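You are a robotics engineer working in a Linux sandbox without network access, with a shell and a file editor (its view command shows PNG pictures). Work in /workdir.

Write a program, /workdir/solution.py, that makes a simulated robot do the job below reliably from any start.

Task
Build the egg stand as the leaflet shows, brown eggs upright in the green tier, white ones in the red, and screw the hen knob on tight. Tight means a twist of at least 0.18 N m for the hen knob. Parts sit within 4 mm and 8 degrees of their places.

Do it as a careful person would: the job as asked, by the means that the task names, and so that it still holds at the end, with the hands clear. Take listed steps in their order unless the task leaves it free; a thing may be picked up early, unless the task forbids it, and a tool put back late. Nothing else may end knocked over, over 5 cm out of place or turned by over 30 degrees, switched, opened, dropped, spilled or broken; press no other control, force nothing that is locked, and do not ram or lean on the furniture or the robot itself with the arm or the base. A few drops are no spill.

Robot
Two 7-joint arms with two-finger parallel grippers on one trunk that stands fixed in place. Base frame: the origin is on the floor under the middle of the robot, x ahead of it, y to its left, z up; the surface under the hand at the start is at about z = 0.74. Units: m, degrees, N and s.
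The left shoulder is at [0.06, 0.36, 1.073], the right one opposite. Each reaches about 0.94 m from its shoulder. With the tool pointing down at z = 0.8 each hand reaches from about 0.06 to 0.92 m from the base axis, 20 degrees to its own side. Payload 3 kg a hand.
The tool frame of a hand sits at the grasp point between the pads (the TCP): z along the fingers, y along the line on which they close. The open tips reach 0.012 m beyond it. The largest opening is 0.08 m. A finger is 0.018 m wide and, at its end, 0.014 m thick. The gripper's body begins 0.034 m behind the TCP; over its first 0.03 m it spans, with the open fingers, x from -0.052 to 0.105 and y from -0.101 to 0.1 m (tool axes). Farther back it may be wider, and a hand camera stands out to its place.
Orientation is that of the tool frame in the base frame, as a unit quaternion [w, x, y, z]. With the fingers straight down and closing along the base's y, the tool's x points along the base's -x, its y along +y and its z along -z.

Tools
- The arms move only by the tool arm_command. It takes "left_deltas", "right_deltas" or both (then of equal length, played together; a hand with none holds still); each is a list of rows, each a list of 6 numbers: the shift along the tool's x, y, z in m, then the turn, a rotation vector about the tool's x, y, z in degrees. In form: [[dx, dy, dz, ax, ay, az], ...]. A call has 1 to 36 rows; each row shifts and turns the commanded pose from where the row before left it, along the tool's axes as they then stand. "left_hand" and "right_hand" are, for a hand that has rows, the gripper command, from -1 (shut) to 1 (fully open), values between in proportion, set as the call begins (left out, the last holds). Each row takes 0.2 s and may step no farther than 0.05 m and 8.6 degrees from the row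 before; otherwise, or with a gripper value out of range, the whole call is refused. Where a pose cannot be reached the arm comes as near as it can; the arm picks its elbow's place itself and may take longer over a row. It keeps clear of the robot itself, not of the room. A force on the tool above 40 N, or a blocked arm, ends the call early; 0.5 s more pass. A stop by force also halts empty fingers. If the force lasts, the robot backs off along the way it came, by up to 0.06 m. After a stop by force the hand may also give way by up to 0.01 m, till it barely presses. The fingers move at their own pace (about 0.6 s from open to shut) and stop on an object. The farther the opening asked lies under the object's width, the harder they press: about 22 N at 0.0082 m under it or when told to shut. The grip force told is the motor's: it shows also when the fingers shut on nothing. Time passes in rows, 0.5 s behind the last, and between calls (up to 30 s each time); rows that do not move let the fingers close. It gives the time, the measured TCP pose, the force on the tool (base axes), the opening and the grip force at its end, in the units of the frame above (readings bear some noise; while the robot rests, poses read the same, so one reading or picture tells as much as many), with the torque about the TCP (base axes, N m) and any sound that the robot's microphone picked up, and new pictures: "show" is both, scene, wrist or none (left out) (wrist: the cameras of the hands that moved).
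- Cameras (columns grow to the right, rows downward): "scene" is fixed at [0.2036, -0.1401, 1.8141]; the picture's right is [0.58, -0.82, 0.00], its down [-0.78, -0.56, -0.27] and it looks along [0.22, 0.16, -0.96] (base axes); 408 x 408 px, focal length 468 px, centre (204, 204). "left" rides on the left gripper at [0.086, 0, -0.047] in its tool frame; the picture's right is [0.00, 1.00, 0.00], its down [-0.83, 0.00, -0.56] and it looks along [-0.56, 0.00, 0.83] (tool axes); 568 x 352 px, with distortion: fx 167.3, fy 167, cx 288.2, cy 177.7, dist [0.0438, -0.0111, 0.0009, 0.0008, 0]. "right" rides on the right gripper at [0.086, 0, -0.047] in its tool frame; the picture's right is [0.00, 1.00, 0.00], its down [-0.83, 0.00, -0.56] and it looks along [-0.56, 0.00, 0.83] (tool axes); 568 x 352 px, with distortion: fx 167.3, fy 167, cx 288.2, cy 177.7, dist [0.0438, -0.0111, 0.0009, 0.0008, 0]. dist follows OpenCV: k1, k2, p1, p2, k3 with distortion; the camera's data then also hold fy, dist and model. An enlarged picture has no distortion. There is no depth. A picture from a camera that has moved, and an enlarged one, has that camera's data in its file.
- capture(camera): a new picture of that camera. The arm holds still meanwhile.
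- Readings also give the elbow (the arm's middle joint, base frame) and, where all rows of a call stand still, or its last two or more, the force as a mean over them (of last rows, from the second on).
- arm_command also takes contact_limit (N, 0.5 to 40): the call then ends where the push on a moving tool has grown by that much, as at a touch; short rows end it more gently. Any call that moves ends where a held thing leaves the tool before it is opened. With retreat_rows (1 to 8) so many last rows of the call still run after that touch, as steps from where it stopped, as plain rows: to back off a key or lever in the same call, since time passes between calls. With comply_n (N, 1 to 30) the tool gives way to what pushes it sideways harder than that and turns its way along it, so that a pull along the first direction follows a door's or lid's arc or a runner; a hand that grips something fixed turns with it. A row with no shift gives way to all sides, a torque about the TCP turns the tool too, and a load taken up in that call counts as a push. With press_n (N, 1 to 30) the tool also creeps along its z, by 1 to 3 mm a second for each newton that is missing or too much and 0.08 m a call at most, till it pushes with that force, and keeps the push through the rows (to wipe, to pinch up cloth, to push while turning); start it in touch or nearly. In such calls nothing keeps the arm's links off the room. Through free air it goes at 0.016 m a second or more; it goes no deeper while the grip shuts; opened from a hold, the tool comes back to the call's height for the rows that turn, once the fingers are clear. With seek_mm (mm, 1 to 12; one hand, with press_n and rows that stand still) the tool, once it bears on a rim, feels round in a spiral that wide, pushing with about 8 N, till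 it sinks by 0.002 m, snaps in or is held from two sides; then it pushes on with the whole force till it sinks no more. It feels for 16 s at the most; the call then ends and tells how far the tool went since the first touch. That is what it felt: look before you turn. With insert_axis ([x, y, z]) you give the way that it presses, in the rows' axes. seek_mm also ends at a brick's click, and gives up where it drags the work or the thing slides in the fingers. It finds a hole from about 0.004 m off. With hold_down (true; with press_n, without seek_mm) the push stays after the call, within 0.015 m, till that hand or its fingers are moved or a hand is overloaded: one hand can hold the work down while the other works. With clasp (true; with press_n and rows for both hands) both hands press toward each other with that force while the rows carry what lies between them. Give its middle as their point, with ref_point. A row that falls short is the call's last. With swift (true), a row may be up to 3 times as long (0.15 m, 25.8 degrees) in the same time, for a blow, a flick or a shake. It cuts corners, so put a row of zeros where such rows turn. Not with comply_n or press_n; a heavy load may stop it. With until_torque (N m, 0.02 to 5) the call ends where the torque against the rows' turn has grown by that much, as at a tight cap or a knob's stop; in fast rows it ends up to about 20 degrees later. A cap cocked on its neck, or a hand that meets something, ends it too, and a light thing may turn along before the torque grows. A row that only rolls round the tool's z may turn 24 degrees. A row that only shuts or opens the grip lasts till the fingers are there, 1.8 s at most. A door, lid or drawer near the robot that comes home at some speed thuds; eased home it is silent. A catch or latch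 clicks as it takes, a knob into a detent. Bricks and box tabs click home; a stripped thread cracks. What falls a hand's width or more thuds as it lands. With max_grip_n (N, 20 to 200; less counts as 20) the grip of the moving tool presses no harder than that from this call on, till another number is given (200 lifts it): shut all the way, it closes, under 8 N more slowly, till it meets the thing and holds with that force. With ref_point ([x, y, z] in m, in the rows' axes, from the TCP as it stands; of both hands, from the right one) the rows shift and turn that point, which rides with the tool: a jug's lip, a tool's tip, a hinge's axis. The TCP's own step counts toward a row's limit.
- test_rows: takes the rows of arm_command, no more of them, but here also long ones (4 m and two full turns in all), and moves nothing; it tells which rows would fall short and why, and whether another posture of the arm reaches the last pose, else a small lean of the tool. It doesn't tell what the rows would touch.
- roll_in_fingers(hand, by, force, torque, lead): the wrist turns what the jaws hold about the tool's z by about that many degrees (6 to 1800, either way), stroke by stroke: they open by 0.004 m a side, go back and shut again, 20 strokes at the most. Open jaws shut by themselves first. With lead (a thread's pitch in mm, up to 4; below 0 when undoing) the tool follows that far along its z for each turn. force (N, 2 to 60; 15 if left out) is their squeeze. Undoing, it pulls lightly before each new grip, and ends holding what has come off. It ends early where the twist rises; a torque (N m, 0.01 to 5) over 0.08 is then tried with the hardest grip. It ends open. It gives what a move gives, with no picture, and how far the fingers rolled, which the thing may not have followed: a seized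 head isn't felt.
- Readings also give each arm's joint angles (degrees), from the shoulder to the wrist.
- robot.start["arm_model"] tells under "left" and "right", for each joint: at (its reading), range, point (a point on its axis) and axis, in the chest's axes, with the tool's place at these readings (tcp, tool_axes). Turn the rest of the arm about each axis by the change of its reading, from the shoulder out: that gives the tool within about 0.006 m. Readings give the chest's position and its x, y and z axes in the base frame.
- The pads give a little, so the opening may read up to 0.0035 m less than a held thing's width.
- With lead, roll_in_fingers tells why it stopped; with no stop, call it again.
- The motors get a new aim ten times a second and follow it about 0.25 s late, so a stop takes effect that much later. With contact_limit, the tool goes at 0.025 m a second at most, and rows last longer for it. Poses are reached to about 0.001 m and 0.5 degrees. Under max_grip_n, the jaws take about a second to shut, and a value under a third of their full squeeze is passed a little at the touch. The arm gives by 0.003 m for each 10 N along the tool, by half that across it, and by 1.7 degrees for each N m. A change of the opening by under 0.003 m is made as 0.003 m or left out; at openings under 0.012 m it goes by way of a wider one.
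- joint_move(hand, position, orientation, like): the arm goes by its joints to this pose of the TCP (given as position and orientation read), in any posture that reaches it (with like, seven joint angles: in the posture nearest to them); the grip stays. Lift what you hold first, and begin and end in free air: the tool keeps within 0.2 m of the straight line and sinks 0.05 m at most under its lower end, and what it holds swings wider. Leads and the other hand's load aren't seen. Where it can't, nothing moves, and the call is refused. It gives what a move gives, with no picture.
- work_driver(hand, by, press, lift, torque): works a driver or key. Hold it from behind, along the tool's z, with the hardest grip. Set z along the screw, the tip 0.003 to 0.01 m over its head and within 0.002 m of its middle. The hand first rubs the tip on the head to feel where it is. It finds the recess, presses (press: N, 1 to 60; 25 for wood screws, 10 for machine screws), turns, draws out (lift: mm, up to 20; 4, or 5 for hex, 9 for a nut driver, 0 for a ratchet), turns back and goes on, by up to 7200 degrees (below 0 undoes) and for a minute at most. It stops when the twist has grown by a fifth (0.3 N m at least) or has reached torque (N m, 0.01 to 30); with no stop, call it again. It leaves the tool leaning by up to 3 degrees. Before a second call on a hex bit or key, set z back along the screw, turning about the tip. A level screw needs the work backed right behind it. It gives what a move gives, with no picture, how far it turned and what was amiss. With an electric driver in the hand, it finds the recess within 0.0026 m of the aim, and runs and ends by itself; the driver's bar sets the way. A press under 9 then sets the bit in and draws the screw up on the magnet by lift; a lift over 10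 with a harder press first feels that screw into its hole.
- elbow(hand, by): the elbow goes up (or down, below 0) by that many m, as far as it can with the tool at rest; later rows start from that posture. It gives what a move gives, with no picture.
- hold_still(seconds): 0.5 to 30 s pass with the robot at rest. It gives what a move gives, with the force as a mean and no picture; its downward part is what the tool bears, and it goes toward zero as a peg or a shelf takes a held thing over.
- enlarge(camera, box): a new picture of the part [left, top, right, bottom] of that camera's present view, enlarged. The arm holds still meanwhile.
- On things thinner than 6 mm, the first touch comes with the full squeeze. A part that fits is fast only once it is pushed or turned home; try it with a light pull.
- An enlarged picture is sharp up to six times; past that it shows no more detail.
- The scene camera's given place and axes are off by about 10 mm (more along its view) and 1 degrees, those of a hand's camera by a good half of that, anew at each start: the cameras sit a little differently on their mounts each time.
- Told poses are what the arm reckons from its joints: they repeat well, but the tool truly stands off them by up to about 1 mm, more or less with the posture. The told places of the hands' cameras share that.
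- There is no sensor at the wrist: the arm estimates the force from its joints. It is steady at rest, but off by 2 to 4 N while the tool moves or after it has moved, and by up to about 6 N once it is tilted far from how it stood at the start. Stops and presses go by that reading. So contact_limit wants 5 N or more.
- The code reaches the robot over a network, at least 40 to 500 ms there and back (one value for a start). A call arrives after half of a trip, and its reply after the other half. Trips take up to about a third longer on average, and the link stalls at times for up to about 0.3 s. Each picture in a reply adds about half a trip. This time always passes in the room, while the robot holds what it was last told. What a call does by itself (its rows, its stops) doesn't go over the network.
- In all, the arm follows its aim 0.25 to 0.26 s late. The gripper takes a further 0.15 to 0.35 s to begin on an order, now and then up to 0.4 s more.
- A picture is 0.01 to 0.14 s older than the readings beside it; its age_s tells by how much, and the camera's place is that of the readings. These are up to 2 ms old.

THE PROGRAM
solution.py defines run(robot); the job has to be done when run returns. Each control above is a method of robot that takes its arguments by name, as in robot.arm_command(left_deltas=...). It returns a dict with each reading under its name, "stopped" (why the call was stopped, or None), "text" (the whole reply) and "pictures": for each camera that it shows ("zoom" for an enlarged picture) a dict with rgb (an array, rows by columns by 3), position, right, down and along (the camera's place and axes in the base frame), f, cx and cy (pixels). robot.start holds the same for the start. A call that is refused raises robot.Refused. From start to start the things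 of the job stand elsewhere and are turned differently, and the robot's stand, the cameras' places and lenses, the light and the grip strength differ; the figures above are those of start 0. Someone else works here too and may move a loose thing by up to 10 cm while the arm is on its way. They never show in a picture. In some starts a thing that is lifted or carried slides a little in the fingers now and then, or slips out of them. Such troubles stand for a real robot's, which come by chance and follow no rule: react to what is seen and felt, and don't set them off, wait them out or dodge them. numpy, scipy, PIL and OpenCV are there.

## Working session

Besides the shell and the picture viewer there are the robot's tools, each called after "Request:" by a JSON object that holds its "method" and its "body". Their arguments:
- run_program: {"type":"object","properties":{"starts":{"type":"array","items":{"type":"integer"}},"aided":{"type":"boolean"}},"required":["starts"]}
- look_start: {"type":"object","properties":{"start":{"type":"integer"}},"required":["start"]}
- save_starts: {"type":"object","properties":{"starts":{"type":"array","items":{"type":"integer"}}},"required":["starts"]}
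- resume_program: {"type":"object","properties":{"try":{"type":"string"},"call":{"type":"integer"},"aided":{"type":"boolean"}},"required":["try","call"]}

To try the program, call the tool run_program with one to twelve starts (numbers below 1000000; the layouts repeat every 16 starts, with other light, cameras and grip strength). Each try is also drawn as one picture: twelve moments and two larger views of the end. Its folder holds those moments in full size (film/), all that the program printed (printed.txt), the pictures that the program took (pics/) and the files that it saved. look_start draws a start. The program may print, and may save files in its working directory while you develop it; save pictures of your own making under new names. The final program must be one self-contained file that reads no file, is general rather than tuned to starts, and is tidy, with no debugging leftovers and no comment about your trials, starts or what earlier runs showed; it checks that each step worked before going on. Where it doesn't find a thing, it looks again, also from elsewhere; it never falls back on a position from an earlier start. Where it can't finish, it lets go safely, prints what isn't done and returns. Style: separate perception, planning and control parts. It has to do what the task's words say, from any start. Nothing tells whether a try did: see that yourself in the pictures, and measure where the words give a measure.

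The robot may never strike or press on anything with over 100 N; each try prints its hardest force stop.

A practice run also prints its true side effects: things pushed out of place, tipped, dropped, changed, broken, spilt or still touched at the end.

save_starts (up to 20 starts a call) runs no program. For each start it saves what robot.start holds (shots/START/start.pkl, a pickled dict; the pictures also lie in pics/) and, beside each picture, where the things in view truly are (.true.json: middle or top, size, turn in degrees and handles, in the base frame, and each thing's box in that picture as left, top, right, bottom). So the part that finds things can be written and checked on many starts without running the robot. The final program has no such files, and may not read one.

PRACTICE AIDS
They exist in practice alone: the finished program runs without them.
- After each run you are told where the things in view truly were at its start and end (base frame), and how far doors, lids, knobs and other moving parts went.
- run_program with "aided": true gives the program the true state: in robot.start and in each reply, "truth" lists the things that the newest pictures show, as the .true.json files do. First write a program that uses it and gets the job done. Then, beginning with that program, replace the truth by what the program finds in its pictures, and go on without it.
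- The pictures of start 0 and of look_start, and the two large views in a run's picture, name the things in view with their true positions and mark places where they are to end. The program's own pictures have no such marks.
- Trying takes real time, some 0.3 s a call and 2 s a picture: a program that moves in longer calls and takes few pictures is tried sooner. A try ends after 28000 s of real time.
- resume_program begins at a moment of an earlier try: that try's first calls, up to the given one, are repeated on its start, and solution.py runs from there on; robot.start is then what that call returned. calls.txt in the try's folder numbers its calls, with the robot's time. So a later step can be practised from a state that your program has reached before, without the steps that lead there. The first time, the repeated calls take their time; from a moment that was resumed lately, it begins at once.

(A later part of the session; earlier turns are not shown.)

```bash
cd /workdir; cat src/20_perception.py src/40_control.py
```

```text
# ======================================================================================
# Perception: pictures, and fitting models to them
# ======================================================================================

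# Bands of warmth (red over green; 0 on the board, 1 on the table) and the softness of their ends.
COLOURS = {"green": (-99, -2, 1.5), "dark": (-2.5, 0.8, 0.8), "white": (-2, -0.4, 0.4), "cream": (-0.5, 0.5, 0.5),
           "bare": (-0.4, 2.2, 0.4), "brown": (1.45, 4.2, 0.5), "red": (3.8, 99, 1.5)}

# How far a thing may be expected to shift along (m) and turn about (radians) the three axes.
FREE = np.array([0.02, 0.02, 0.02, 0.5, 0.5, 0.5])
LEVEL = np.array([0.02, 0.02, 0.02, 1e-4, 1e-4, 0.5])
SLIDING = np.array([0.02, 0.02, 3e-4, 1e-4, 1e-4, 0.1])
SHIFTING = np.array([0.02, 0.02, 6e-4, 1e-5, 1e-5, 1e-5])
RESTING = np.array([4e-3, 4e-3, 4e-4, 0.015, 0.015, 0.06])
IN_HAND = np.array([2e-3, 5e-4, 3e-3, 0.03, 0.03, 0.06])
ON_POST = np.array([1e-3, 1e-3, 3e-3, 0.04, 0.04, 0.08])
MOUNT_FREEDOM = np.array([0.01, 0.01, 0.01, 0.02, 0.02, 0.02])


@dataclass(eq=False)
class Thing:
    shape: Shape
    pose: np.ndarray
    colour: str = ""
    score: float = 0.0

    @property
    def middle(self):
        return apply(self.pose, self.shape.middle)

    @property
    def points(self):
        return apply(self.pose, self.shape.points)

    def moved(self, pose):
        return Thing(self.shape, pose, self.colour, self.score)


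@dataclass(eq=False)
class Camera:
    """Where a hand's camera truly sits in the tool frame, and how warm board and table look to it."""
    mount: np.ndarray
    doubt: float = 8 * MM
    board_warmth: float = 0.0
    table_warmth: float = 0.0


class Sight:
    """The geometry of a pinhole camera."""

    def __init__(self, pose, f=500.0, centre=(0.0, 0.0)):
        self.pose, self.f, self.centre = pose, f, np.array(centre)

    @property
    def eye(self):
        return self.pose[:3, 3]

    def project(self, points):
        local = (points - self.eye) @ self.pose[:3, :3]
        return self.centre + self.f * local[..., :2] / np.maximum(local[..., 2:], 5 * MM)

    def scale(self, point):
        """Pixels to the millimetre at a point."""
        return self.f * MM / np.linalg.norm(point - self.eye)

    def across(self, points, ways):
        """The direction in the picture that crosses an outline at each of its points."""
        along = self.project(points + ways * 0.1 * MM) - self.project(points)
        return along[:, ::-1] * (1, -1) / (np.linalg.norm(along, axis=1, keepdims=True) + 1e-9)

    def hidden(self, points, things):
        """Which of the points lie behind one of the things."""
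        hidden = np.zeros(len(points), bool)
        pixels, length = self.project(points), np.linalg.norm(points - self.eye, axis=1)
        for thing in things:
            shape, reach = thing.shape, thing.middle - self.eye
            passing = reach @ reach - ((points - self.eye) @ reach / length) ** 2 < shape.radius ** 2
            near = np.flatnonzero(passing & ~hidden)
            if not len(near):
                continue
            height = shape.normals @ apply(invert(thing.pose), self.eye) - shape.levels
            front = np.flatnonzero(height > 0)
            corners = self.project(apply(thing.pose, shape.faces[front]))
            low, high, x, y = corners.min(1), corners.max(1), pixels[near, :1], pixels[near, 1:]
            i, j = np.nonzero((x > low[:, 0]) & (x < high[:, 0]) & (y > low[:, 1]) & (y < high[:, 1]))
            i, face = near[i], front[j]
            a = corners[j] - pixels[i, None]
            b = np.roll(a, -1, 1)
            inside = (a[..., 0] * b[..., 1] - a[..., 1] * b[..., 0] <= 1e-6).all(1)
            approach = ((self.eye - points[i]) @ thing.pose[:3, :3] * shape.normals[face]).sum(1)
            hidden[i[inside & (height[face] < approach * (1 - MM / length[i]))]] = True
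        return hidden


class View(Sight):
    """One picture without distortion, with the tool pose and opening at which it was taken."""

    def __init__(self, picture, camera, tool, opening):
        super().__init__(None, picture["f"], (picture["cx"] - 0.5, picture["cy"] - 0.5))
        self.camera, self.tool, self.opening = camera, tool, opening
        rgb = picture["rgb"].astype(np.float32)
        if "dist" in picture:
            told, plain = (np.array([[self.f, 0, self.centre[0]], [0, fy, self.centre[1]], [0, 0, 1]])
                           for fy in (picture["fy"], self.f))
            maps = cv2.initUndistortRectifyMap(told, np.array(picture["dist"], float), None, plain,
                                               rgb.shape[1::-1], cv2.CV_32FC1)
            rgb = cv2.remap(rgb, *maps, cv2.INTER_CUBIC, borderMode=cv2.BORDER_REPLICATE)
        self.rgb = cv2.GaussianBlur(np.clip(rgb, 0, 255), (0, 0), 0.7)
        self.warmth = np.log((self.rgb[..., 0] + 4) / (self.rgb[..., 1] + 4))
        self.dark_level = 0.5 * np.percentile(self.rgb[::4, ::4, 1], 70)
        self.place()

    def place(self):
        """Takes the camera's present mount, and masks the fingers and the picture's rim."""
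        self.pose = self.tool @ self.camera.mount
        self.clear = np.zeros(self.rgb.shape[:2], np.uint8)
        self.clear[3:-3, 3:-3] = 1
        for corners in hand_in_view(self.opening, self.camera.doubt):
            pixels = np.clip(self.project(apply(self.tool, corners)), -9000, 9000)
            cv2.fillConvexPoly(self.clear, cv2.convexHull(pixels.astype(np.int32)), 0)

    def shows(self, pixels):
        column, row = np.moveaxis(np.round(pixels).astype(int), -1, 0)
        return self.clear[np.clip(row, 0, self.clear.shape[0] - 1), np.clip(column, 0, self.clear.shape[1] - 1)] > 0

    def sees(self, points):
        return self.shows(self.project(points))

    def exposed(self, thing, others):
        """The share of a thing that is in the picture and behind none of the others."""
        points = thing.points[::len(thing.shape.points) // 30]
        return np.mean(self.sees(points) & ~self.hidden(points, [other for other in others if other is not thing]))

    def sample(self, image, pixels):
        """Values at pixel positions that are arranged in rows and columns."""
        return cv2.remap(image, pixels.astype(np.float32), None, cv2.INTER_LINEAR, borderMode=cv2.BORDER_REPLICATE)

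    def tones(self, points):
        """Warmth and brightness at the points, and where these can be trusted."""
        pixels = self.project(points)
        rgb = self.sample(self.rgb, pixels)
        return self.sample(self.warmth, pixels), rgb[..., 1], self.shows(pixels) & (rgb[..., 0] < 251)

    def colour(self, name, points):
        """How surely the points show the named colour, and where that can be told."""
        def above(value, limit, softness):
            return np.clip(0.5 + (value - limit) / softness, 0, 1)

        warmth, light, seen = self.tones(points)
        warmth = (warmth - self.camera.board_warmth) / (self.camera.table_warmth - self.camera.board_warmth)
        low, high, softness = COLOURS[name]
        dark = above(self.dark_level, light, 20)
        shade = {"dark": dark, "white": 1 - dark}.get(name, 1)
        return above(warmth, low, softness) * above(high, warmth, softness) * shade, seen

    @cached_property
    def grain(self):
        """Strength and direction (as a doubled angle) of the edges near each pixel."""
        rgb = cv2.GaussianBlur(self.rgb, (0, 0), self.f / 600)
        level = cv2.blur(rgb, (9, 9)) + 25
        dx, dy = (cv2.Sobel(rgb, cv2.CV_32F, *axis, scale=0.25) / level for axis in ((1, 0), (0, 1)))
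        dx, dy = (2.3 * change - 1.3 * change.mean(2, keepdims=True) for change in (dx, dy))
        xx, yy, xy = (dx * dx).mean(2), (dy * dy).mean(2), (dx * dy).mean(2)
        grain = np.dstack([xx - yy, 2 * xy]) / (xx + yy + 0.07 ** 2)[..., None]
        return cv2.GaussianBlur(grain, (0, 0), self.f / 250)

    def outline(self, thing, others=(), creases=False, count=120):
        """Points, in the thing's frame, on the edges that this picture should show, with their directions."""
        shape = thing.shape
        first, second = (shape.normals @ apply(invert(thing.pose), self.eye) > shape.levels)[shape.sides].T
        edges = shape.edges[(first != second) | (creases & shape.sharp & first)]
        pixels = self.project(apply(thing.pose, edges))
        length = np.linalg.norm(pixels[:, 1] - pixels[:, 0], axis=1)
        total = np.cumsum(length)
        marks = np.arange(1, length.sum(), max(3, length.sum() / count))
        edge = np.searchsorted(total, marks)
        ways = edges[edge, 1] - edges[edge, 0]
        points = edges[edge, 1] - ways * ((total[edge] - marks) / length[edge])[:, None]
        seen = self.shows(self.project(apply(thing.pose, points)))
        seen[seen] = ~self.hidden(apply(thing.pose, points[seen]), others if shape is EGG else [thing, *others])
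        return points[seen], ways[seen] / np.linalg.norm(ways[seen], axis=1, keepdims=True)

    def match(self, points, ways, reach):
        """Seeks an edge within `reach` pixels of each outline point.

        Returns its offset in pixels, how clear it is, and how a shift of the point changes the offset.
        """
        pixels, across = self.project(points), self.across(points, ways)
        steps = np.arange(-reach - 2, reach + 3)
        lines = pixels[:, None] + steps[:, None] * across[:, None]
        side = across[:, None, ::-1] * (1, -1)
        colours = sum(self.sample(self.rgb, lines + k * side) for k in (-1, 0, 1)) / 3
        change = (colours[:, 2:] - colours[:, :-2]) / (colours.mean(1, keepdims=True) + 25)
        light = change.mean(2, keepdims=True)
        strength = np.sqrt(light[..., 0] ** 2 + 3 * ((change - light) ** 2).sum(2))
        before, middle, after, steps = strength[:, :-2], strength[:, 1:-1], strength[:, 2:], steps[2:-2]
        clarity = (middle > before) * (middle >= after) * self.shows(lines[:, 2:-2]) * middle / (middle + 0.08)
        best = np.arange(len(points)), np.argmax(clarity * np.exp(-(steps / reach) ** 2), 1)
        bend = np.maximum(2 * middle[best] - before[best] - after[best], 1e-6)
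        offset = steps[best[1]] + np.clip(0.5 * (after[best] - before[best]) / bend, -0.5, 0.5)
        slope = np.column_stack([self.f * across, -(across * (pixels - self.centre)).sum(1)]) @ self.pose[:3, :3].T
        return offset, clarity[best], slope / ((points - self.eye) @ self.pose[:3, 2:3])


def hand_in_view(opening, margin):
    """Corner points, in the tool frame, of the convex parts of the hand that its camera sees."""
    def prism(*sections):
        return np.array([(sx * (x * MM + margin), y, z * MM) for x, ys, z in sections for sx in (-1, 1) for y in ys])

    def span(side, inner, outer):
        return side * (opening / 2 + inner * MM - margin), side * (opening / 2 + outer * MM + margin)

    parts = [prism((14, (-0.11, 0.11), -33), (22, (-0.11, 0.11), -52))]
    for side in (-1, 1):
        parts.append(prism((9, span(side, 0, 14.5), 12 + margin / MM), (9, span(side, 0, 16), -7)))
        parts.append(prism((9, span(side, 1, 16), -7), (11.5, span(side, 6, 27), -34)))
    return parts


def nudged(pose, shift, swing, pivot):
    """A pose after a small shift and a small turn about a pivot."""
    rotation = turn(swing)
    return make_pose(pivot + shift + rotation @ (pose[:3, 3] - pivot), rotation @ pose[:3, :3])


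def fit(things, views, others=(), reaches=(5, 3, 2, 1), freedom=(FREE,), cameras=(), count=120, axes=np.eye(3)):
    """Moves the things, and the given cameras, till the outlines lie on edges in the pictures.

    `reaches` are the distances, in mm, over which edges are sought in each round.
    `freedom` tells how far the things may move along and about `axes`: one row for each, or one for all as one body.
    """
    bodies = len(freedom)
    freedom = np.concatenate([*freedom, *[MOUNT_FREEDOM] * len(cameras)])
    moved = np.zeros(len(freedom))
    for reach in reaches:
        outlines = []
        for view, (number, thing) in product(views, enumerate(things)):
            scale, rest = view.scale(thing.middle), [other for other in (*things, *others) if other is not thing]
            points, ways = view.outline(thing, rest, reach <= 2 and scale > 1.2, count)
            if len(points) > 5:
                outlines.append((view, number, points, ways, int(max(2, round(reach * scale)))))
        for _ in range(2 if outlines else 0):
            blocks = []
            for view, number, points, ways, pixels in outlines:
                thing = things[number]
                points = apply(thing.pose, points)
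                offset, clarity, slope = view.match(points, ways @ thing.pose[:3, :3].T, pixels)
                rows = np.zeros((len(points), len(freedom) // 6, 2, 3))
                rows[:, number % bodies] = np.stack([slope, np.cross(points - thing.middle, slope)], 1) @ axes
                if view.camera in cameras:
                    rows[:, bodies + cameras.index(view.camera)] = -np.stack(
                        [slope, np.cross(points - view.eye, slope)], 1) @ view.tool[:3, :3]
                blocks.append((rows.reshape(len(points), -1), offset, clarity, np.full(len(points), 0.3 + 0.2 * pixels)))
            rows, offset, clarity, spread = map(np.concatenate, zip(*blocks))
            step = np.zeros(len(freedom))
            for _ in range(4):
                weight = clarity / (1 + ((offset - rows @ step) / spread) ** 2) ** 2 / spread ** 2 / 8
                step = np.linalg.solve((rows.T * weight) @ rows + np.diag(freedom ** -2.0),
                                       rows.T @ (weight * offset) - moved / freedom ** 2)
            moved += step
            for thing, part in zip(things, cycle(step.reshape(-1, 2, 3)[:bodies])):
                shift, swing, axis = *(part @ axes.T), thing.pose[:3, 2]
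                thing.pose = nudged(thing.pose, shift, swing - (thing.shape in ROUND) * (swing @ axis) * axis, thing.middle)
            for camera, part in zip(cameras, step.reshape(-1, 2, 3)[bodies:]):
                camera.mount = nudged(camera.mount, *part, camera.mount[:3, 3])
            for view in views if cameras else ():
                view.place()


def share_of_colour(colour, points, views):
    """Share of the pictures in which the points, arranged in rows and columns, show a colour."""
    total, count = np.zeros(points.shape[:2], np.float32), np.full(points.shape[:2], 0.3, np.float32)
    for view in views:
        value, seen = view.colour(colour, points)
        total += seen * value
        count += seen
    return total / count


def agreement(thing, views, others=()):
    """How well the pictures bear out a thing's outline, from 0 to about 1."""
    edges, count = 0.0, 10
    for view in views:
        scale = view.scale(thing.middle)
        points, ways = view.outline(thing, others, scale > 1.2 and thing.shape is not HEN)
        if len(points) > 5:
            offset, clarity, _ = view.match(apply(thing.pose, points), ways @ thing.pose[:3, :3].T, int(2 + scale))
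            edges += np.sum(np.minimum(clarity / 0.4, 1) * np.exp(-(offset / (0.7 + 0.5 * scale)) ** 2))
            count += len(points)
    return edges / count


def colour_agreement(thing, views, others=()):
    """How well the pictures bear out a thing's colour, from 0.4 to 1."""
    inner = (0.3 * thing.middle + 0.7 * thing.points)[::len(thing.shape.points) // 40]
    tinted, count = 0.7, 1
    for view in views:
        value, seen = view.colour(thing.colour, inner[None])
        seen &= ~view.hidden(inner, others)
        tinted, count = tinted + value[seen].sum(), count + seen.sum()
    return min(1, 0.4 + tinted / count)


# ======================================================================================
# Control
# ======================================================================================

class Trouble(Exception):
    """A step did not go as planned; the job looks again and tries anew."""


class Arm:
    """One arm with its gripper and camera. It keeps track of the pose last commanded."""

    def __init__(self, robot, hand):
        self.robot, self.hand = robot, hand
        start = self.reply = robot.start
        chest = make_pose(start["chest position"], np.array(start["chest axes"]).T)
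        self.chain = Chain(start["arm_model"][hand], chest)
        self.aim = self.pose
        self.lens = start["pictures"][hand]
        axes = Rotation.from_matrix(np.column_stack([self.lens[name] for name in ("right", "down", "along")]))
        self.camera = Camera(invert(self.pose) @ make_pose(self.lens["position"], axes.as_matrix()))

    def reading(self, name):
        return np.array(self.reply[f"{self.hand}_{name}"])

    @property
    def pose(self):
        w, x, y, z = self.reading("orientation")
        return make_pose(self.reading("position"), Rotation.from_quat([x, y, z, w]).as_matrix())

    @property
    def opening(self):
        return float(self.reading("gripper_width"))

    @property
    def joints(self):
        return np.radians(self.reading("joint angles"))

    def photograph(self, points=None):
        """A picture from the hand's camera: the whole one, or the part that holds the points, enlarged."""
        if points is None:
            picture = self.robot.capture(camera=self.hand)["pictures"][self.hand]
        else:
            lens, size = self.lens, np.array(self.lens["rgb"].shape[1::-1])
            rays = Sight(self.pose @ self.camera.mount, 1.0).project(points)
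            rays *= 1 + lens["dist"][0] * np.minimum((rays ** 2).sum(1, keepdims=True), 2)
            pixels = np.clip(rays * lens["f"] + (lens["cx"], lens["cy"]), 0, size)
            half = size / 2 * np.clip((np.ptp(pixels, axis=0) / size).max(), 0.18, 0.98)
            middle = np.clip((pixels.min(0) + pixels.max(0)) / 2, half, size - half)
            box = [int(value) for value in (*(middle - half), *(middle + half))]
            picture = self.robot.enlarge(camera=self.hand, box=box)["pictures"]["zoom"]
        return View(picture, self.camera, self.pose, self.opening)

    def rows(self, poses):
        rows, last = [], self.aim
        for pose in poses:
            step = invert(last) @ pose
            rows.append([*map(float, step[:3, 3]), *map(float, np.degrees(turn_vector(step[:3, :3])))])
            last = pose
        return rows

    def command(self, rows, **options):
        self.reply = self.robot.arm_command(**{f"{self.hand}_deltas": rows}, **options)
        return self.reply["stopped"]

    def move(self, *waypoints, step=0.03, step_degrees=8.0, **options):
        """Goes straight through the waypoints. Returns why it stopped early, or None."""
        poses = [self.aim]
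        for waypoint in waypoints:
            if distance(poses[-1], waypoint) > 0.1 * MM or angle_between(poses[-1], waypoint) > 0.1:
                poses += between(poses[-1], waypoint, step, step_degrees)
        for first in range(1, len(poses), 36):
            batch = poses[first:first + 36]
            stopped = self.command(self.rows(batch), **options)
            self.aim = batch[-1]
            if not stopped and "out of reach" in self.reply["text"]:
                stopped = "out of reach"
            if stopped:
                self.aim = self.pose
                return stopped
        return None

    def jump(self, pose, joints):
        """Goes by the joints to a pose in free air, in the given posture."""
        x, y, z, w = map(float, Rotation.from_matrix(pose[:3, :3]).as_quat())
        try:
            self.reply = self.robot.joint_move(hand=self.hand, position=pose[:3, 3].tolist(),
                                               orientation=[w, x, y, z], like=np.degrees(joints).tolist())
        except self.robot.Refused as refusal:
            raise Trouble(f"no way for the {self.hand} arm: {refusal}") from None
        self.aim = pose
        if self.reply["stopped"] or distance(self.pose, pose) > 5 * MM:
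            self.aim = self.pose
            raise Trouble(f"the {self.hand} arm did not arrive: {self.reply['stopped']}")

    def go(self, *waypoints, **options):
        stopped = self.move(*waypoints, **options)
        if stopped:
            raise Trouble(f"the {self.hand} hand was stopped: {stopped}")

    def lower(self, goal, force, slack):
        """Feels its way down to a pose. Returns whether it came within `slack` of it before it bore on something."""
        last = np.inf
        while self.move(goal, step=0.003, contact_limit=force):
            short = self.pose[2, 3] - goal[2, 3]
            if short < slack or short > last - 3 * MM or self.opening < 3 * MM:
                return short < slack
            last = short
            self.move(shifted(goal, UP * (short + 4 * MM)))
        return True

    def set_opening(self, width):
        """Opens the fingers to a width; with 0, shuts them with the gentlest grip."""
        self.command([[0.0] * 6], max_grip_n=20, **{f"{self.hand}_hand": float(np.clip(width / 0.04 - 1, -1, 1))})

    def press(self, force, **options):
        self.command([[0.0] * 6] * 8, press_n=force, **options)
        self.aim = at_height(self.aim, self.pose[2, 3])

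    def twist(self):
        """The torque with which the hand turns what it holds about the vertical, clockwise."""
        self.reply = self.robot.hold_still(seconds=1.0)
        return float(self.reading("ft_torque")[2])

    def screw(self, degrees, step_degrees, **options):
        """Rolls the hand clockwise and sinks with the thread, or the other way. Returns why it stopped early."""
        poses = [self.aim @ make_pose(UP * THREAD_PITCH * angle / 360, about("z", angle))
                 for angle in np.linspace(0, degrees, round(abs(degrees) / step_degrees) + 1)[1:]]
        return self.move(*poses, step_degrees=step_degrees + 1, **options)
```

```bash
cd /workdir; cat src/30_planning.py
```

```text
# ======================================================================================
# Planning
# ======================================================================================

def cloud(spacing, *boxes):
    """Points over the faces of boxes, each given by its x, y and z ranges in millimetres."""
    points = []
    for box in np.array(boxes, float):
        grid = np.array(list(product(*(np.linspace(a, b, 2 + int((b - a) / spacing)) for a, b in box))))
        points.append(grid[(grid[..., None] == box).any((1, 2))])
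    return np.concatenate(points) * MM


FINGER = cloud(4, ((-9, 9), (0, 14.5), (-7, 12)), ((-11.5, 11.5), (1, 21), (-20, -7)), ((-11.5, 11.5), (3, 27), (-34, -20)))
HAND_BODY = np.concatenate([
    cloud(7, ((-16, 16), (-102, 102), (-46, -34)), ((-25, 25), (-102, 102), (-70, -46)), ((-53, 0), (-23, 23), (-90, -46)),
          ((25, 80), (-12, 12), (-100, -62))),
    apply(make_pose((0.0887, 0, -0.064), about("y", -34)), cloud(7, ((-11, 11), (-18, 18), (-15, 15)))),
    cloud(12, ((-32, 32), (-102, 102), (-105, -70)), ((-46, 46), (-93, 93), (-170, -105))),
    cloud(20, ((-50, 50), (-50, 50), (-260, -170)))])
ARM_JOINT = Shape(ball((125, 125, 125), (0, 0, 0)), spacing=20 * MM).points
STEEPEST_LEAN, CARRY_HEIGHT, STROKE, SHOVE = 63, 0.96, 180, 0.03
AWKWARD = 5.0  # A plan that costs more gives way to setting the part down elsewhere first.
VIEW_ANGLES = ((45, 0, 0), (32, 0, 0.2), (32, 15, 0.2), (18, 20, 0.6), (55, -12, 0.4))  # slope, lean, price


def hand_points(*openings):
    """Points over the hand, in the tool frame, with the fingers at each of the openings."""
    fingers = np.concatenate([FINGER + (0, opening / 2, 0) for opening in openings])
    return np.concatenate([fingers, fingers * (1, -1, 1), HAND_BODY])


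def arm_points(chain, joints):
    """Points over the wrist and the forearm, for each posture."""
    _, points, _ = chain.forward(joints)
    elbow, wrist = points[:, 3, None], points[:, 4, None]
    return np.concatenate([wrist + share * (elbow - wrist) + ARM_JOINT for share in (0, 0.2, 0.4)], 1)


def spread(poses, points):
    """The points as they lie with each of the poses."""
    return points @ poses[:, :3, :3].transpose(0, 2, 1) + poses[:, None, :3, 3]


def spun(pose, yaws):
    """The pose turned about the vertical through its origin."""
    return np.array([make_pose(pose[:3, 3], about("z", yaw) @ pose[:3, :3]) for yaw in yaws])


def lean_of(tools):
    return np.degrees(np.arccos(np.clip(-tools[..., 2, 2], -1, 1)))


def upright_frame(thing):
    """A part's pose; for a round one, the one of its like poses in which y is level."""
    if thing.shape not in ROUND:
        return thing.pose
    x, y, _ = thing.pose[:3, 2]
    return make_pose(thing.pose[:3, 3], about("z", np.degrees(np.arctan2(y, x))) @ about("y", tilt(thing.pose)))


def lying_rest(thing):
    """How a part that is not upright comes to rest on level ground."""
    roll = 90 * np.sign(thing.pose[2, 1]) if thing.shape is HEN else 0
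    return about("y", 90) @ about("z", roll)


def lifted(poses, level):
    poses = np.array(poses)
    poses[..., 2, 3] = np.maximum(poses[..., 2, 3], level)
    return poses


class Relief:
    """Heights of things on a millimetre grid. Hands and parts come down on it from straight above."""

    def __init__(self, points, ground=None):
        self.corner = points[:, :2].min(0) - 0.06
        self.tops = np.zeros(np.ceil((np.ptp(points[:, :2], axis=0) + 0.12) / MM).astype(int), np.float32)
        np.maximum.at(self.tops, self.cells(points), points[:, 2])
        self.floor, self.widened = np.zeros_like(self.tops), {}
        if ground:
            self.floor[:] = ground(self.corner + np.dstack(np.indices(self.tops.shape)) * MM)

    def cells(self, points):
        cells = np.round((points[..., :2] - self.corner) / MM).astype(np.int32)
        return tuple(np.clip(cells[..., axis], 0, self.tops.shape[axis] - 1) for axis in (0, 1))

    def heights(self, margin):
        """The heights with everything grown by a margin in millimetres."""
        if margin not in self.widened:
            heights = np.maximum(self.tops + 0.7 * margin * MM, self.floor + MM)
            for form, share in ((cv2.MORPH_CROSS, 0.586), (cv2.MORPH_RECT, 0.414)):
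                heights = cv2.dilate(heights, cv2.getStructuringElement(form, (3, 3)), iterations=round(share * margin))
            self.widened[margin] = heights
        return self.widened[margin]

    def gap(self, points, margin):
        """How far a set of points may sink before it comes within the margin of something."""
        return (points[..., 2] - self.heights(margin)[self.cells(points)]).min(-1)

    def crowding(self, points):
        """For each set of points, a cost that grows as it nears something: infinite where it may touch."""
        cost, cells = np.full(len(points), np.inf), self.cells(points)
        for margin, price in ((3, 1.6), (5, 0.7), (8, 0.25), (14, 0)):
            cost[(points[..., 2] > self.heights(margin)[cells]).all(1)] = price
        return cost


@dataclass(eq=False)
class Grip:
    """A way to hold a part: tool poses in the part's frame that differ by a turn about its axis."""
    poses: np.ndarray
    lean: float
    width: float
    opening: float
    cost: float


def grips(height, width, turns, leans, backs, cost=0.0, roll=0, ahead=0):
    """Grips on a point of the part, with the fingers short of it by one of `backs`, at best the first."""
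    point = np.array([ahead, 0, height]) * MM
    return [Grip(np.array([make_pose(point, about("z", spin) @ about("x", roll) @ tool_down(0, lean))
                           @ make_pose(-UP * back * MM) for spin in turns]), lean + roll, width * MM, (width + room) * MM,
                 cost + min(abs(lean), 60) / 50 + abs(back - backs[0]) / 5 + (16 - room) / 10)
            for lean, back, room in product(leans, backs, (16, 9))]


def both_ways(*angles):
    return sorted({sign * angle for angle in angles for sign in (1, -1)})


def end_grips(length, cost=2, ahead=0):
    return [grip for roll in both_ways(90) for grip in grips(length / 2, length, ALL_ROUND, [0], (3, 7), cost, roll, ahead)]


def collar_grips(length, heights):
    return end_grips(length) + [grip for rank, height in enumerate(heights)
                                for grip in grips(height, 29, ALL_ROUND, ANY_LEAN, (5.5, 8.5), 0.2 * rank)]


ALL_ROUND, QUARTERS = range(0, 360, 15), range(0, 360, 90)
FLANKS, CHEST_AND_TAIL = ([way + skew for way in ways for skew in both_ways(0, 6, 12)] for ways in ((0, 180), (90, 270)))
ANY_LEAN = both_ways(0, 8, 16, 24, 34, 40, 45, 57, 72, 90)
HEN_GRIP = grips(29, 26, (0, 180), [0], [2])[0]
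GRIPS = {EGG: grips(24.5, 42, ALL_ROUND, ANY_LEAN + both_ways(110, 125), (3, 6)) + end_grips(56),
         SHORT_COLLAR: collar_grips(18, [9]), LONG_COLLAR: collar_grips(40, [28, 20, 12]),
         GREEN_TIER: grips(15.5, 28, QUARTERS, both_ways(0, 10), (6, 8)),
         RED_TIER: grips(15.5, 28, QUARTERS, both_ways(0, 10), (5, 8)),
         HEN: [*grips(29, 26, FLANKS, ANY_LEAN + both_ways(110), (2, 6)),
               *grips(26.5, 40, CHEST_AND_TAIL, [57, 61], (5, 7.5)),
               *grips(28, 40, CHEST_AND_TAIL, both_ways(72, 90, 110), (4, 7)),
               *grips(8, 26, ALL_ROUND, both_ways(90, 110), (3, 6), 0.3), *end_grips(58, 4, 9)]}
TURNING_OPENING = 0.06
RAISING_LEAN = {EGG: -45, SHORT_COLLAR: -45, LONG_COLLAR: -45, HEN: 57}


@dataclass(eq=False)
class Plan:
    """One hand takes a part with a grip (the tool's pose in the part's frame) and leaves it at a goal pose."""
    hand: str
    thing: Thing
    grip: np.ndarray
    width: float
    opening: float
    goal: np.ndarray
    cost: float
    seat: Seat = None
    kind: str = ""


class Planner:
    """Chooses viewpoints, grips, places and routes. It moves nothing."""

    def __init__(self, scene, chains, gone=(), added=()):
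        self.scene, self.chains, self.gone, self.added = scene, chains, gone, added
        self.in_the_clear = set()

    def relief(self, without=None):
        things = [thing for thing in (*self.scene.things(without)[1:], *self.added) if thing not in self.gone]
        board = apply(self.scene.board.pose, [*BOARD.corners, (0, WALL, 0)]) * (1, 1, 0)
        return Relief(np.concatenate([board, self.scene.clutter, *(thing.points for thing in things)]), self.scene.ground)

    def strain(self, hand, tools, relief):
        """What it costs the arm to be at the poses and above them: infinite where it cannot."""
        chain = self.chains[hand]
        joints, cost = chain.solve(np.concatenate([tools, lifted(tools, CARRY_HEIGHT)]))
        joints, cost = joints[:len(tools)], cost[:len(tools)] + 0.5 * cost[len(tools):]
        cost[relief.gap(arm_points(chain, joints), 14) < 0] = np.inf
        return joints, cost + 0.1 * np.abs(joints[:, 6] - chain.limits[6].mean())

    # ---- looking

    def viewpoints(self, point, hand):
        """A hand, by choice the given one, and two poses from which its camera sees a point from different sides."""
        scene, relief, best = self.scene, self.relief(), (np.inf, None, None)
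        blockers = [thing for thing in scene.things()[1:] if np.linalg.norm(thing.middle - point) > 0.02]
        probes = point + np.array([(0, 0, 0), (15, 0, -5), (-15, 0, -5), (0, 15, -5), (0, -15, -5)]) * MM
        for choice, camera in zip(HANDS, scene.cameras):
            tools, prices = [], []
            for yaw, (slope, lean, price), level in product(range(0, 360, 30), VIEW_ANGLES, (0.96, 1.02)):
                rotation = tool_down(yaw, lean)
                offset = rotation @ camera.mount[:3, 3]
                height = level + offset[2] - point[2]
                eye = point + about("z", yaw) @ (-np.tan(np.radians(slope)), 0, 1) * height
                tools.append(make_pose(eye - offset, rotation))
                prices.append(price + 5 * height + (0 if choice == hand else 0.6))
            tools, prices = np.array(tools), np.array(prices)
            free = (relief.gap(spread(tools, hand_points(0.08)[::3]), 25) > 0.015) & (tools[:, 0, 3] > 0.25)
            tools, prices = tools[free], prices[free] + self.strain(choice, tools[free], relief)[1]
            order = [i for i in np.argsort(prices)[:45] if np.isfinite(prices[i])]
            sights = [Sight(tools[i] @ camera.mount) for i in order]
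            prices = prices[order] + [4 * sight.hidden(probes, blockers).mean() for sight in sights]
            rays = [(sight.eye - point) / np.linalg.norm(sight.eye - point) for sight in sights]
            for a, b in combinations(range(len(order)), 2):
                parallax = np.degrees(np.arccos(np.clip(rays[a] @ rays[b], -1, 1)))
                cost = prices[a] + prices[b] + max(0, 50 - parallax) / 8
                if cost < best[0]:
                    best = cost, choice, [tools[order[a]], tools[order[b]]]
        return best[1:]

    # ---- going somewhere

    def route(self, hand, start, goal, opening, load=None):
        """Poses from above the start to above the goal, as low as is safe, and the posture at their end."""
        chain, relief, points = self.chains[hand], self.relief(), hand_points(opening)[::3]
        if load:
            points = np.concatenate([points, load.points[::3]])
        for level in np.arange(0.80, 1.14, 0.02):
            ends = lifted([start, goal], level)
            if relief.gap(spread(ends, points), 20).min() < 0.01:
                continue
            (first, last), cost = chain.solve(ends, spare=False)
            count = 2 + int(max(distance(*ends) / 0.025, np.degrees(np.abs(last - first)).max() / 6))
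            postures = np.linspace(first, last, count)
            path = chain.forward(postures)[0]
            gap = min(relief.gap(spread(path, points), 20).min(), relief.gap(arm_points(chain, postures), 20).min())
            if np.isfinite(cost).all() and gap > (0.01 if load else 0.03):
                return [ends[0], *path[1:-1], ends[1]], last
        return None, None

    # ---- moving parts

    def ease(self, tools, points, relief):
        """What the hand's lean and its nearness to other things cost at each pose."""
        lean = lean_of(tools)
        cost = np.where(lean < STEEPEST_LEAN, (lean / 45) ** 2, np.inf)
        level = np.isfinite(cost)
        cost[level] += relief.crowding(spread(tools[level], points))
        return cost

    def effort(self, hand, tools, cost, relief, stroke=False):
        """The costs of the likelier poses with the arm's strain added; infinite for the rest."""
        chosen = [i for i in np.argsort(cost)[:80] if np.isfinite(cost[i])]
        total, chain = np.full(len(tools), np.inf), self.chains[hand]
        if chosen:
            joints, strain = self.strain(hand, tools[chosen], relief)
            joints[:, 6] += np.radians(STROKE) * chain.roll_sense
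            total[chosen] = cost[chosen] + strain + (chain.strain(joints) if stroke else 0)
        return total

    def transfer(self, thing, goals, prices, relief, choices, stroke=False):
        """The cheapest plan that brings a part into one of the goal poses, all of the same tilt; or None."""
        frames = [upright_frame(part) for part in (thing, upside_down(thing))[:1 + (thing.shape in COLLARS)]]
        at_start, at_goal, best = Relief(thing.points), Relief(thing.moved(goals[0]).points), None
        for grip, frame in product(sorted(choices, key=lambda grip: grip.cost), frames):
            bound = (best.cost - 0.3 if best else np.inf) - grip.cost
            if prices.min() > bound:
                break
            picks, landings = frame @ grip.poses, goals[0] @ grip.poses
            steep = np.maximum(lean_of(picks), lean_of(landings)) < STEEPEST_LEAN
            if not steep.any():
                continue
            picks, poses, open_hand = picks[steep], grip.poses[steep], hand_points(grip.opening)
            points = hand_points(grip.opening, grip.width)
            cost = self.ease(picks, points, relief)
            for tools, part in ((picks, at_start), (landings[steep], at_goal)):
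                free = np.flatnonzero(np.isfinite(cost))
                cost[free[part.gap(spread(tools[free], open_hand), 2) < 0]] = np.inf
            if stroke:
                points = spread(spun(np.eye(4), range(0, STROKE + 1, 30)), points[::2]).reshape(-1, 3)
            for hand in HANDS if cost.min() + prices.min() < bound else ():
                taking = self.effort(hand, picks, cost, relief)
                if taking.min() + prices.min() < bound:
                    pose = poses[np.argmin(taking)]
                    leaving = self.effort(hand, goals @ pose, prices + self.ease(goals @ pose, points, relief), relief, stroke)
                    total, own = grip.cost + taking.min() + leaving.min(), invert(thing.pose) @ frame
                    if total < (best.cost if best else np.inf):
                        goal = goals[np.argmin(leaving)] @ invert(own)
                        best = Plan(hand, thing, own @ pose, grip.width, grip.opening, goal, total)
        return best

    def to_seat(self, thing, seat, relief=None):
        """The plan that takes a part straight to its seat. A part for the post is let go once the post guides it."""
        pose, height = self.scene.seated(seat).pose, seat.pose[2, 3]
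        rises = [0] if seat.shape is EGG or height > 0.12 else np.arange(max(0.094, height + MM), 0.122, 0.006) - height
        goals = np.concatenate([spun(shifted(pose, UP * rise), QUARTERS if seat.shape in TIERS else ALL_ROUND)
                                for rise in rises])
        choices = [HEN_GRIP] if seat.shape is HEN else [grip for grip in GRIPS[seat.shape] if abs(grip.lean) <= 45]
        plan = self.transfer(thing, goals, 40 * (goals[:, 2, 3] - goals[0, 2, 3]), relief or self.relief(thing),
                             choices, seat.shape is HEN)
        return plan and replace(plan, seat=seat, kind="to_seat")

    def room(self, relief, points):
        """How far the points are from the nearest thing that stands higher than the board."""
        bare = relief.heights(3) < self.scene.board.pose[2, 3] + 4 * MM
        return cv2.distanceTransform(bare.astype(np.uint8), cv2.DIST_L2, 5)[relief.cells(points)] * MM

    def free_spots(self, thing, seat, relief, later):
        """Open places on the board, with their prices, from which an upright part could go to its seat."""
        scene = self.scene
        spots = apply(scene.board.pose, Floorplan((-0.124, -0.352), (0.125, 0.353)).at(0)[::4, ::4].reshape(-1, 3))
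        room = self.room(relief, spots) - thing.shape.radius
        prices = 15 * np.clip(0.06 - room, 0, None) + 12 * np.clip(0.2 - scene.from_post(spots), 0, None)
        prices += np.linalg.norm(spots - thing.middle, axis=1)
        prices[(room < 0.008) | (scene.from_post(spots) < 0.11 + thing.shape.radius)] = np.inf
        found = []
        while np.isfinite(prices.min()) and len(found) < 16:
            spot, price = spots[np.argmin(prices)], prices.min()
            prices[np.linalg.norm(spots - spot, axis=1) < 0.045] = np.inf
            onward = self.to_seat(thing.moved(make_pose(spot)), seat, later)
            if onward and onward.cost < AWKWARD - 1:
                found.append((spot, price + 0.5 * onward.cost))
        return found

    def raising(self, shape, lying, upright, relief):
        """For each of the lying poses, what it would cost to bring a part from there into an upright one."""
        grip = max((grip for grip in GRIPS[shape] if grip.lean == RAISING_LEAN[shape]),
                   key=lambda grip: (grip.width, -grip.cost))
        pose = grip.poses[np.argmin(np.abs((lying[0] @ grip.poses)[:, 2, 1]) + lean_of(lying[0] @ grip.poses) / 200)]
        picks, places, points = lying @ pose, upright @ pose, hand_points(grip.opening)
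        taking, leaving = self.ease(picks, points, relief), self.ease(places, points, relief)
        return np.min([self.effort(hand, picks, taking, relief) + self.effort(hand, places, leaving, relief).min()
                       for hand in HANDS], 0)

    def aside(self, thing, seat):
        """The plan that sets a part down where it is easy to take: upright, or failing that as it lies."""
        def rests(rotation):
            body = thing.shape.corners @ rotation.T
            offset = make_pose(-body.mean(0) * (1, 1, 0) - UP * body[:, 2].min(), rotation)
            return np.concatenate([spun(make_pose(spot), yaws) @ offset for spot, _ in spots])

        relief, later, yaws = self.relief(thing), self.foreseen(seat).relief(thing), range(0, 360, 30)
        spots = self.free_spots(thing, seat, relief, later)
        if not spots:
            return None
        prices, upright = np.repeat([price for _, price in spots], len(yaws)), rests(np.eye(3))
        onward = np.zeros(len(upright))
        if thing.shape is HEN:
            tools = np.concatenate([upright @ pose for pose in HEN_GRIP.poses])
            onward = self.ease(tools, hand_points(HEN_GRIP.opening), later).reshape(2, -1).min(0)
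        plan = self.transfer(thing, upright, prices + onward, relief, GRIPS[thing.shape])
        if not plan and thing.shape in RAISING_LEAN and tilt(thing.pose) > 30:
            lying = rests(lying_rest(thing))
            upright = upright if thing.shape is HEN else spun(shifted(self.scene.seated(seat).pose, UP * 0.1), yaws)
            prices += 0.5 * self.raising(thing.shape, lying, upright, later)
            plan = self.transfer(thing, lying, prices, relief, GRIPS[thing.shape])
        return plan and replace(plan, seat=seat, kind="aside")

    def shove(self, thing, seat):
        """The plan to push a part, with shut fingers, to where it has more room."""
        relief, own, points, best = self.relief(thing), Relief(thing.points), hand_points(0), None
        ways = np.array([about("z", yaw)[:, 0] for yaw in ALL_ROUND])
        gains = self.room(relief, thing.middle + ways * SHOVE) - self.room(relief, thing.middle)
        for yaw, way, gain in zip(ALL_ROUND, ways, gains):
            track = thing.points + way * np.linspace(0.1, 1, 10)[:, None, None] * SHOVE
            if gain < 8 * MM or relief.gap(track, 0).min() < -3 * MM or np.ptp(self.scene.ground(track[-1])) > MM:
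                continue
            behind = ((thing.middle - thing.points) @ way).max() + 0.019
            tools = spun(make_pose(thing.middle - way * behind, tool_down()), yaw + np.array(QUARTERS))
            stroke = np.linspace(0, SHOVE + 0.01, 8)
            for tool in tools:
                swept = apply(tool, points) + way * stroke[:, None, None]
                tool[2, 3] -= min(relief.gap(swept, 3).min(), own.gap(swept[0], 2)) - MM
            bite = thing.points[:, 2].max() - (tools[:, 2, 3] - 12 * MM)
            for hand in HANDS:
                cost = self.effort(hand, tools, np.where(bite > 7 * MM, 3 - 60 * gain - 60 * bite, np.inf), relief)
                if cost.min() < (best.cost if best else np.inf):
                    best = Plan(hand, thing, invert(thing.pose) @ tools[np.argmin(cost)], 0, 0,
                                shifted(thing.pose, way * (SHOVE + 0.01)), cost.min(), seat, "shove")
        return best

    def tightening(self, seat):
        """The plan for a hand to take the hen halfway down its thread, with a whole stroke of the wrist to spare."""
        hen, seated = seat.thing, self.scene.seated(seat).pose
        halfway = make_pose(seated[:3, 3] + UP * (hen.pose[2, 3] - seated[2, 3]) / 2, about("z", heading(hen.pose)))
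        relief, tools = self.relief(hen), halfway @ HEN_GRIP.poses
        points = spread(spun(np.eye(4), range(0, STROKE + 1, 30)), hand_points(TURNING_OPENING)[::2]).reshape(-1, 3)
        costs = [self.effort(hand, tools, self.ease(tools, points, relief), relief, True) for hand in HANDS]
        hand, pose = np.unravel_index(np.argmin(costs), (2, 2))
        plan = Plan(HANDS[hand], hen, HEN_GRIP.poses[pose], HEN_GRIP.width, TURNING_OPENING, halfway, np.min(costs))
        return plan if np.isfinite(plan.cost) else None

    def next_move(self, thing, seat):
        """The plan that takes a part to its seat, or to a better place on the way there."""
        direct = self.to_seat(thing, seat)
        detour = None if direct and direct.cost < AWKWARD else self.aside(thing, seat)
        return detour if detour and (not direct or detour.cost < direct.cost + 2) else direct

    # ---- deciding what comes next

    def allotment(self):
        """For each empty seat in turn, a loose part; those nearest to the post go first."""
        scene, allotted = self.scene, {}
        for seat in scene.seats:
            spare = [thing for thing in scene.like(seat) if thing not in allotted.values()]
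            if spare and not seat.thing:
                allotted[seat] = min(spare, key=lambda thing: np.linalg.norm(thing.middle - scene.seated(seat).middle)
                                     + 10 * scene.from_post(thing.middle))
        return allotted

    def foreseen(self, seat):
        """A planner for the table as it will be when a seat's turn comes."""
        earlier = [other for other in self.scene.seats[:self.scene.seats.index(seat)] if not other.thing]
        allotted = self.allotment()
        return Planner(self.scene, self.chains, [allotted.get(other) for other in earlier],
                       [self.scene.seated(other) for other in earlier])

    def hemmed_in(self, thing, seat):
        """Whether a part lies so near the post that the growing stand would touch it or bar the way to it."""
        later = self.foreseen(seat)
        wide = [part.points for part in later.added if part.shape in (EGG, *TIERS)]
        if not wide or not 0.08 < self.scene.from_post(thing.middle) < 0.22:
            return False
        tall = thing.points[:, 2].max() > self.scene.board.pose[2, 3] + 0.04
        if Relief(np.concatenate(wide)).gap(thing.points, 22 if tall else 6) < 0:
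            return True
        plan = later.next_move(thing, seat)
        return not plan or plan.cost > AWKWARD * (1 if plan.kind == "to_seat" else 1.5)

    def rescue(self, thing, seat):
        """A plan that frees a part which no hand can take: a neighbour is set aside, or the part is pushed."""
        near = sorted(((np.linalg.norm(other.middle - thing.middle), other, place)
                       for place, other in self.allotment().items() if other is not thing), key=lambda entry: entry[0])
        for way in (Planner.aside, Planner.shove):
            plan = way(self, thing, seat)
            for apart, other, place in near[:3]:
                if not plan and apart < 0.14 and way(Planner(self.scene, self.chains, [other]), thing, seat):
                    plan = self.aside(other, place)
            if plan:
                return plan
        return None

    def decide(self, seat):
        """The next plan on the way to filling a seat, or None."""
        allotted = self.allotment()
        for place, thing in allotted.items():
            if thing not in self.in_the_clear and self.hemmed_in(thing, place):
                plan = self.rescue(thing, place)
                if plan:
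                    return plan
            else:
                self.in_the_clear.add(thing)
        for thing in sorted(self.scene.like(seat), key=lambda thing: thing is not allotted[seat]):
            plan = self.next_move(thing, seat)
            if plan:
                return plan
        return self.rescue(allotted[seat], seat)

    def anew(self, plan):
        """A plan of the same kind, made from the part's present pose."""
        return getattr(self, plan.kind)(plan.thing, plan.seat)
```

```bash
cd /workdir; cat dev/debug.py dev/f.sh dev/mk.sh; cat runs/018_start50/printed.txt | tail -5
```

```text
# ---------------- development only ----------------
import pickle, time, traceback, zlib, os
np.set_printoptions(precision=1, suppress=True, linewidth=200)
_LOG = open(os.environ.get("REPLAY_LOG", "log.txt"), "w")
_S = {"clock": 0, "n": 0, "truth": None}
_NAMES = {'egg stand foot': FOOT, 'short collar': SHORT_COLLAR, 'long collar': LONG_COLLAR, 'large egg tier': GREEN_TIER,
          'small egg tier': RED_TIER, 'breakfast egg': EGG, 'hen knob': HEN}
def log(*a):
    print(f"[{_S['n']} {_S['clock']:.0f}]", *a, file=_LOG, flush=True)
def _nm(t): return [k for k, v in globals().items() if v is t.shape and k.isupper()][0].lower() + ":" + t.colour[:1]
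def _vs(t, pose=None):
    if pose is not None: t = t.moved(pose)
    s = f"{_nm(t)} {(t.middle * 1000).round().astype(int)} t{tilt(t.pose):.1f} s{t.score:.2f}"
    T = [x for x in _S["truth"] or [] if _NAMES.get(x["name"]) is t.shape]
    if T:
        x = min(T, key=lambda x: np.linalg.norm(x["centre"] - t.middle))
        s += f" ERR{(t.middle - x['centre']) * 1000} tt{x['tilt']}"
        if t.shape in (FOOT, *TIERS): s += f" dyaw{(heading(t.pose) - x['yaw'] + 45) % 90 - 45:.1f}"
    return s
class Recorder:
    def __init__(self, robot):
        self._r, self.start, self.Refused = robot, robot.start, robot.Refused
        self._f = None if "REPLAY_LOG" in os.environ else open("rec.pkl", "wb")
        self._save(("start", {}, robot.start))
    def _save(self, rec):
        if self._f:
            name, kw, r = rec
            if name != "start" and isinstance(r, dict) and r.get("pictures"):
                r = {**r, "pictures": {k: {**p, "rgb": None} for k, p in r["pictures"].items()}}
            pickle.dump(zlib.compress(pickle.dumps((name, kw, r)), 1), self._f); self._f.flush()
    def __getattr__(self, name):
        def call(**kw):
            _S["n"] += 1
            try:
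                r = getattr(self._r, name)(**kw)
            except self.Refused as e:
                self._save((name, kw, str(e))); log("  REFUSED", name, e); raise
            self._save((name, kw, r))
            _S["clock"] = r.get("clock", _S["clock"])
            if r.get("truth") and r.get("pictures"): _S["truth"] = r["truth"]
            h = kw.get("hand") or ("left" if "left_deltas" in kw else "right")
            opts = {k: v for k, v in kw.items() if k not in ("left_deltas", "right_deltas", "position", "orientation", "like", "hand", "max_grip_n")}
            sound = [l for l in r["text"].splitlines() if "sound" in l.lower() or "heard" in l.lower()]
            if f"{h}_position" in r and (opts or r["stopped"] or sound):
                log("     ", name[:4], h[0], " ".join(f"{k}={v:.2g}" if isinstance(v, float) else f"{k}={v}" for k, v in opts.items()), np.array(r[f"{h}_position"]) * 1000,
                    f"w{r[f'{h}_gripper_width'] * 1000:.1f} F{np.array(r[f'{h}_wrist_force'])} Tz{r[f'{h}_ft_torque'][2]:.2f}", ("STOP " + ("touch" if "as much as was asked" in r["stopped"] else r["stopped"].split(":", 1)[-1][:70])) if r["stopped"] else "", *sound)
            return r
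        return call
def _wrap(cls, name, before=None, after=None):
    f = getattr(cls, name)
    def g(self, *a, **k):
        if before: before(self, *a, **k)
        t = time.process_time()
        r = f(self, *a, **k)
        _S["dt"] = time.process_time() - t
        if after: after(self, r, *a, **k)
        return r
    setattr(cls, name, g)
def _desc(p):
    return p and f"{p.kind} {p.hand[0]} c{p.cost:.1f} w{p.width*1000:.0f}/{p.opening*1000:.0f} L{lean_of(p.thing.pose@p.grip):.0f}>{lean_of(p.goal@p.grip):.0f} {_nm(p.thing)} {p.thing.middle*1000} t{tilt(p.thing.pose):.0f} -> {p.goal[:3,3]*1000}"
_wrap(Job, "advance", lambda s, seat: log("=== ADVANCE", seat.name))
_wrap(Job, "search", lambda s: log("search"), lambda s, r: log("missing", s.scene.missing, [f"{_nm(t)} {t.score:.2f}" for t in s.scene.loose if t.score < 0.7]))
_wrap(Job, "survey", None, lambda s, r: log("surveyed", _vs(s.scene.foot), f"yaw{heading(s.scene.foot.pose):.1f} cpu{_S['dt']:.0f}"))
_wrap(Planner, "decide", None, lambda s, r, seat: log(f"decide({_S['dt']:.0f}s)", _desc(r)))
_wrap(Planner, "anew", None, lambda s, r, p: log(f"anew({_S['dt']:.0f}s)", _desc(r), "|", _vs(p.thing)))
_wrap(Scene, "confirm", None, lambda s, r, t, *a: log("confirm", r, _vs(t)))
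_wrap(Scene, "find_in_hand", None, lambda s, r, load, v: log("in hand", r and f"{'UNSEEN ' * (r is load)}shift{(r.middle - load.middle) * 1000} turn{angle_between(r.pose, load.pose):.1f} " + _vs(r, v.tool @ r.pose)))
_wrap(Scene, "follow_stand", None, lambda s, r, *a, **k: log("stand", r, _vs(s.foot).split(" t0.0")[1], *[f"| tier t{tilt(t.pose):.1f} tw{heading(invert(s.foot.pose) @ t.pose):.1f}" for t in s.stack if t.shape in TIERS]))
_wrap(Scene, "find_foot", None, lambda s, r, *a, **k: log("find_foot", _vs(s.foot), f"yaw{heading(s.foot.pose):.1f}"))
_wrap(Scene, "look_for_seated", None, lambda s, r, seat, v: log("seated?", seat.name, r and f"{s.sits(r, seat)} off{(r.middle - s.seated(seat).middle) * 1000} " + _vs(r)))
_wrap(Job, "tighten", lambda s: log("=== TIGHTEN"), lambda s, r: log("tight", s.tight))
_wrap(Job, "review", lambda s, seat: log("REVIEW", seat.name), lambda s, r, seat: log("reviewed", bool(seat.thing)))
_wrap(Job, "recover", lambda s: log("=== RECOVER"))
_init = Trouble.__init__
def _tinit(self, *a):
    log("!!! TROUBLE", *a); _init(self, *a)
Trouble.__init__ = _tinit
MOST_TROUBLES = 8
_run = run
def run(robot):
    t = time.time()
    try:
        _run(Recorder(robot))
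    except Exception:
        log(traceback.format_exc()); raise
    finally:
        print(f"calls {_S['n']} clock {_S['clock']:.0f} real {time.time() - t:.0f} cpu {time.process_time():.0f}")
sed 's/arm_ //; s/contact_limit/cl/; s/  */ /g; s/\[ /[/g; s/ F\[[^]]*\]//; s/_hand=/=/; s/^\[\([0-9]*\) [0-9]*\]/\1/' | cut -c1-${1:-150}
cd /workdir; cat src/*.py dev/debug.py $1 > solution.py; python -c "import ast;ast.parse(open('solution.py').read())"
The egg stand is built and the hen knob is tight.
calls 514 clock 1012 real 1096 cpu 95
```

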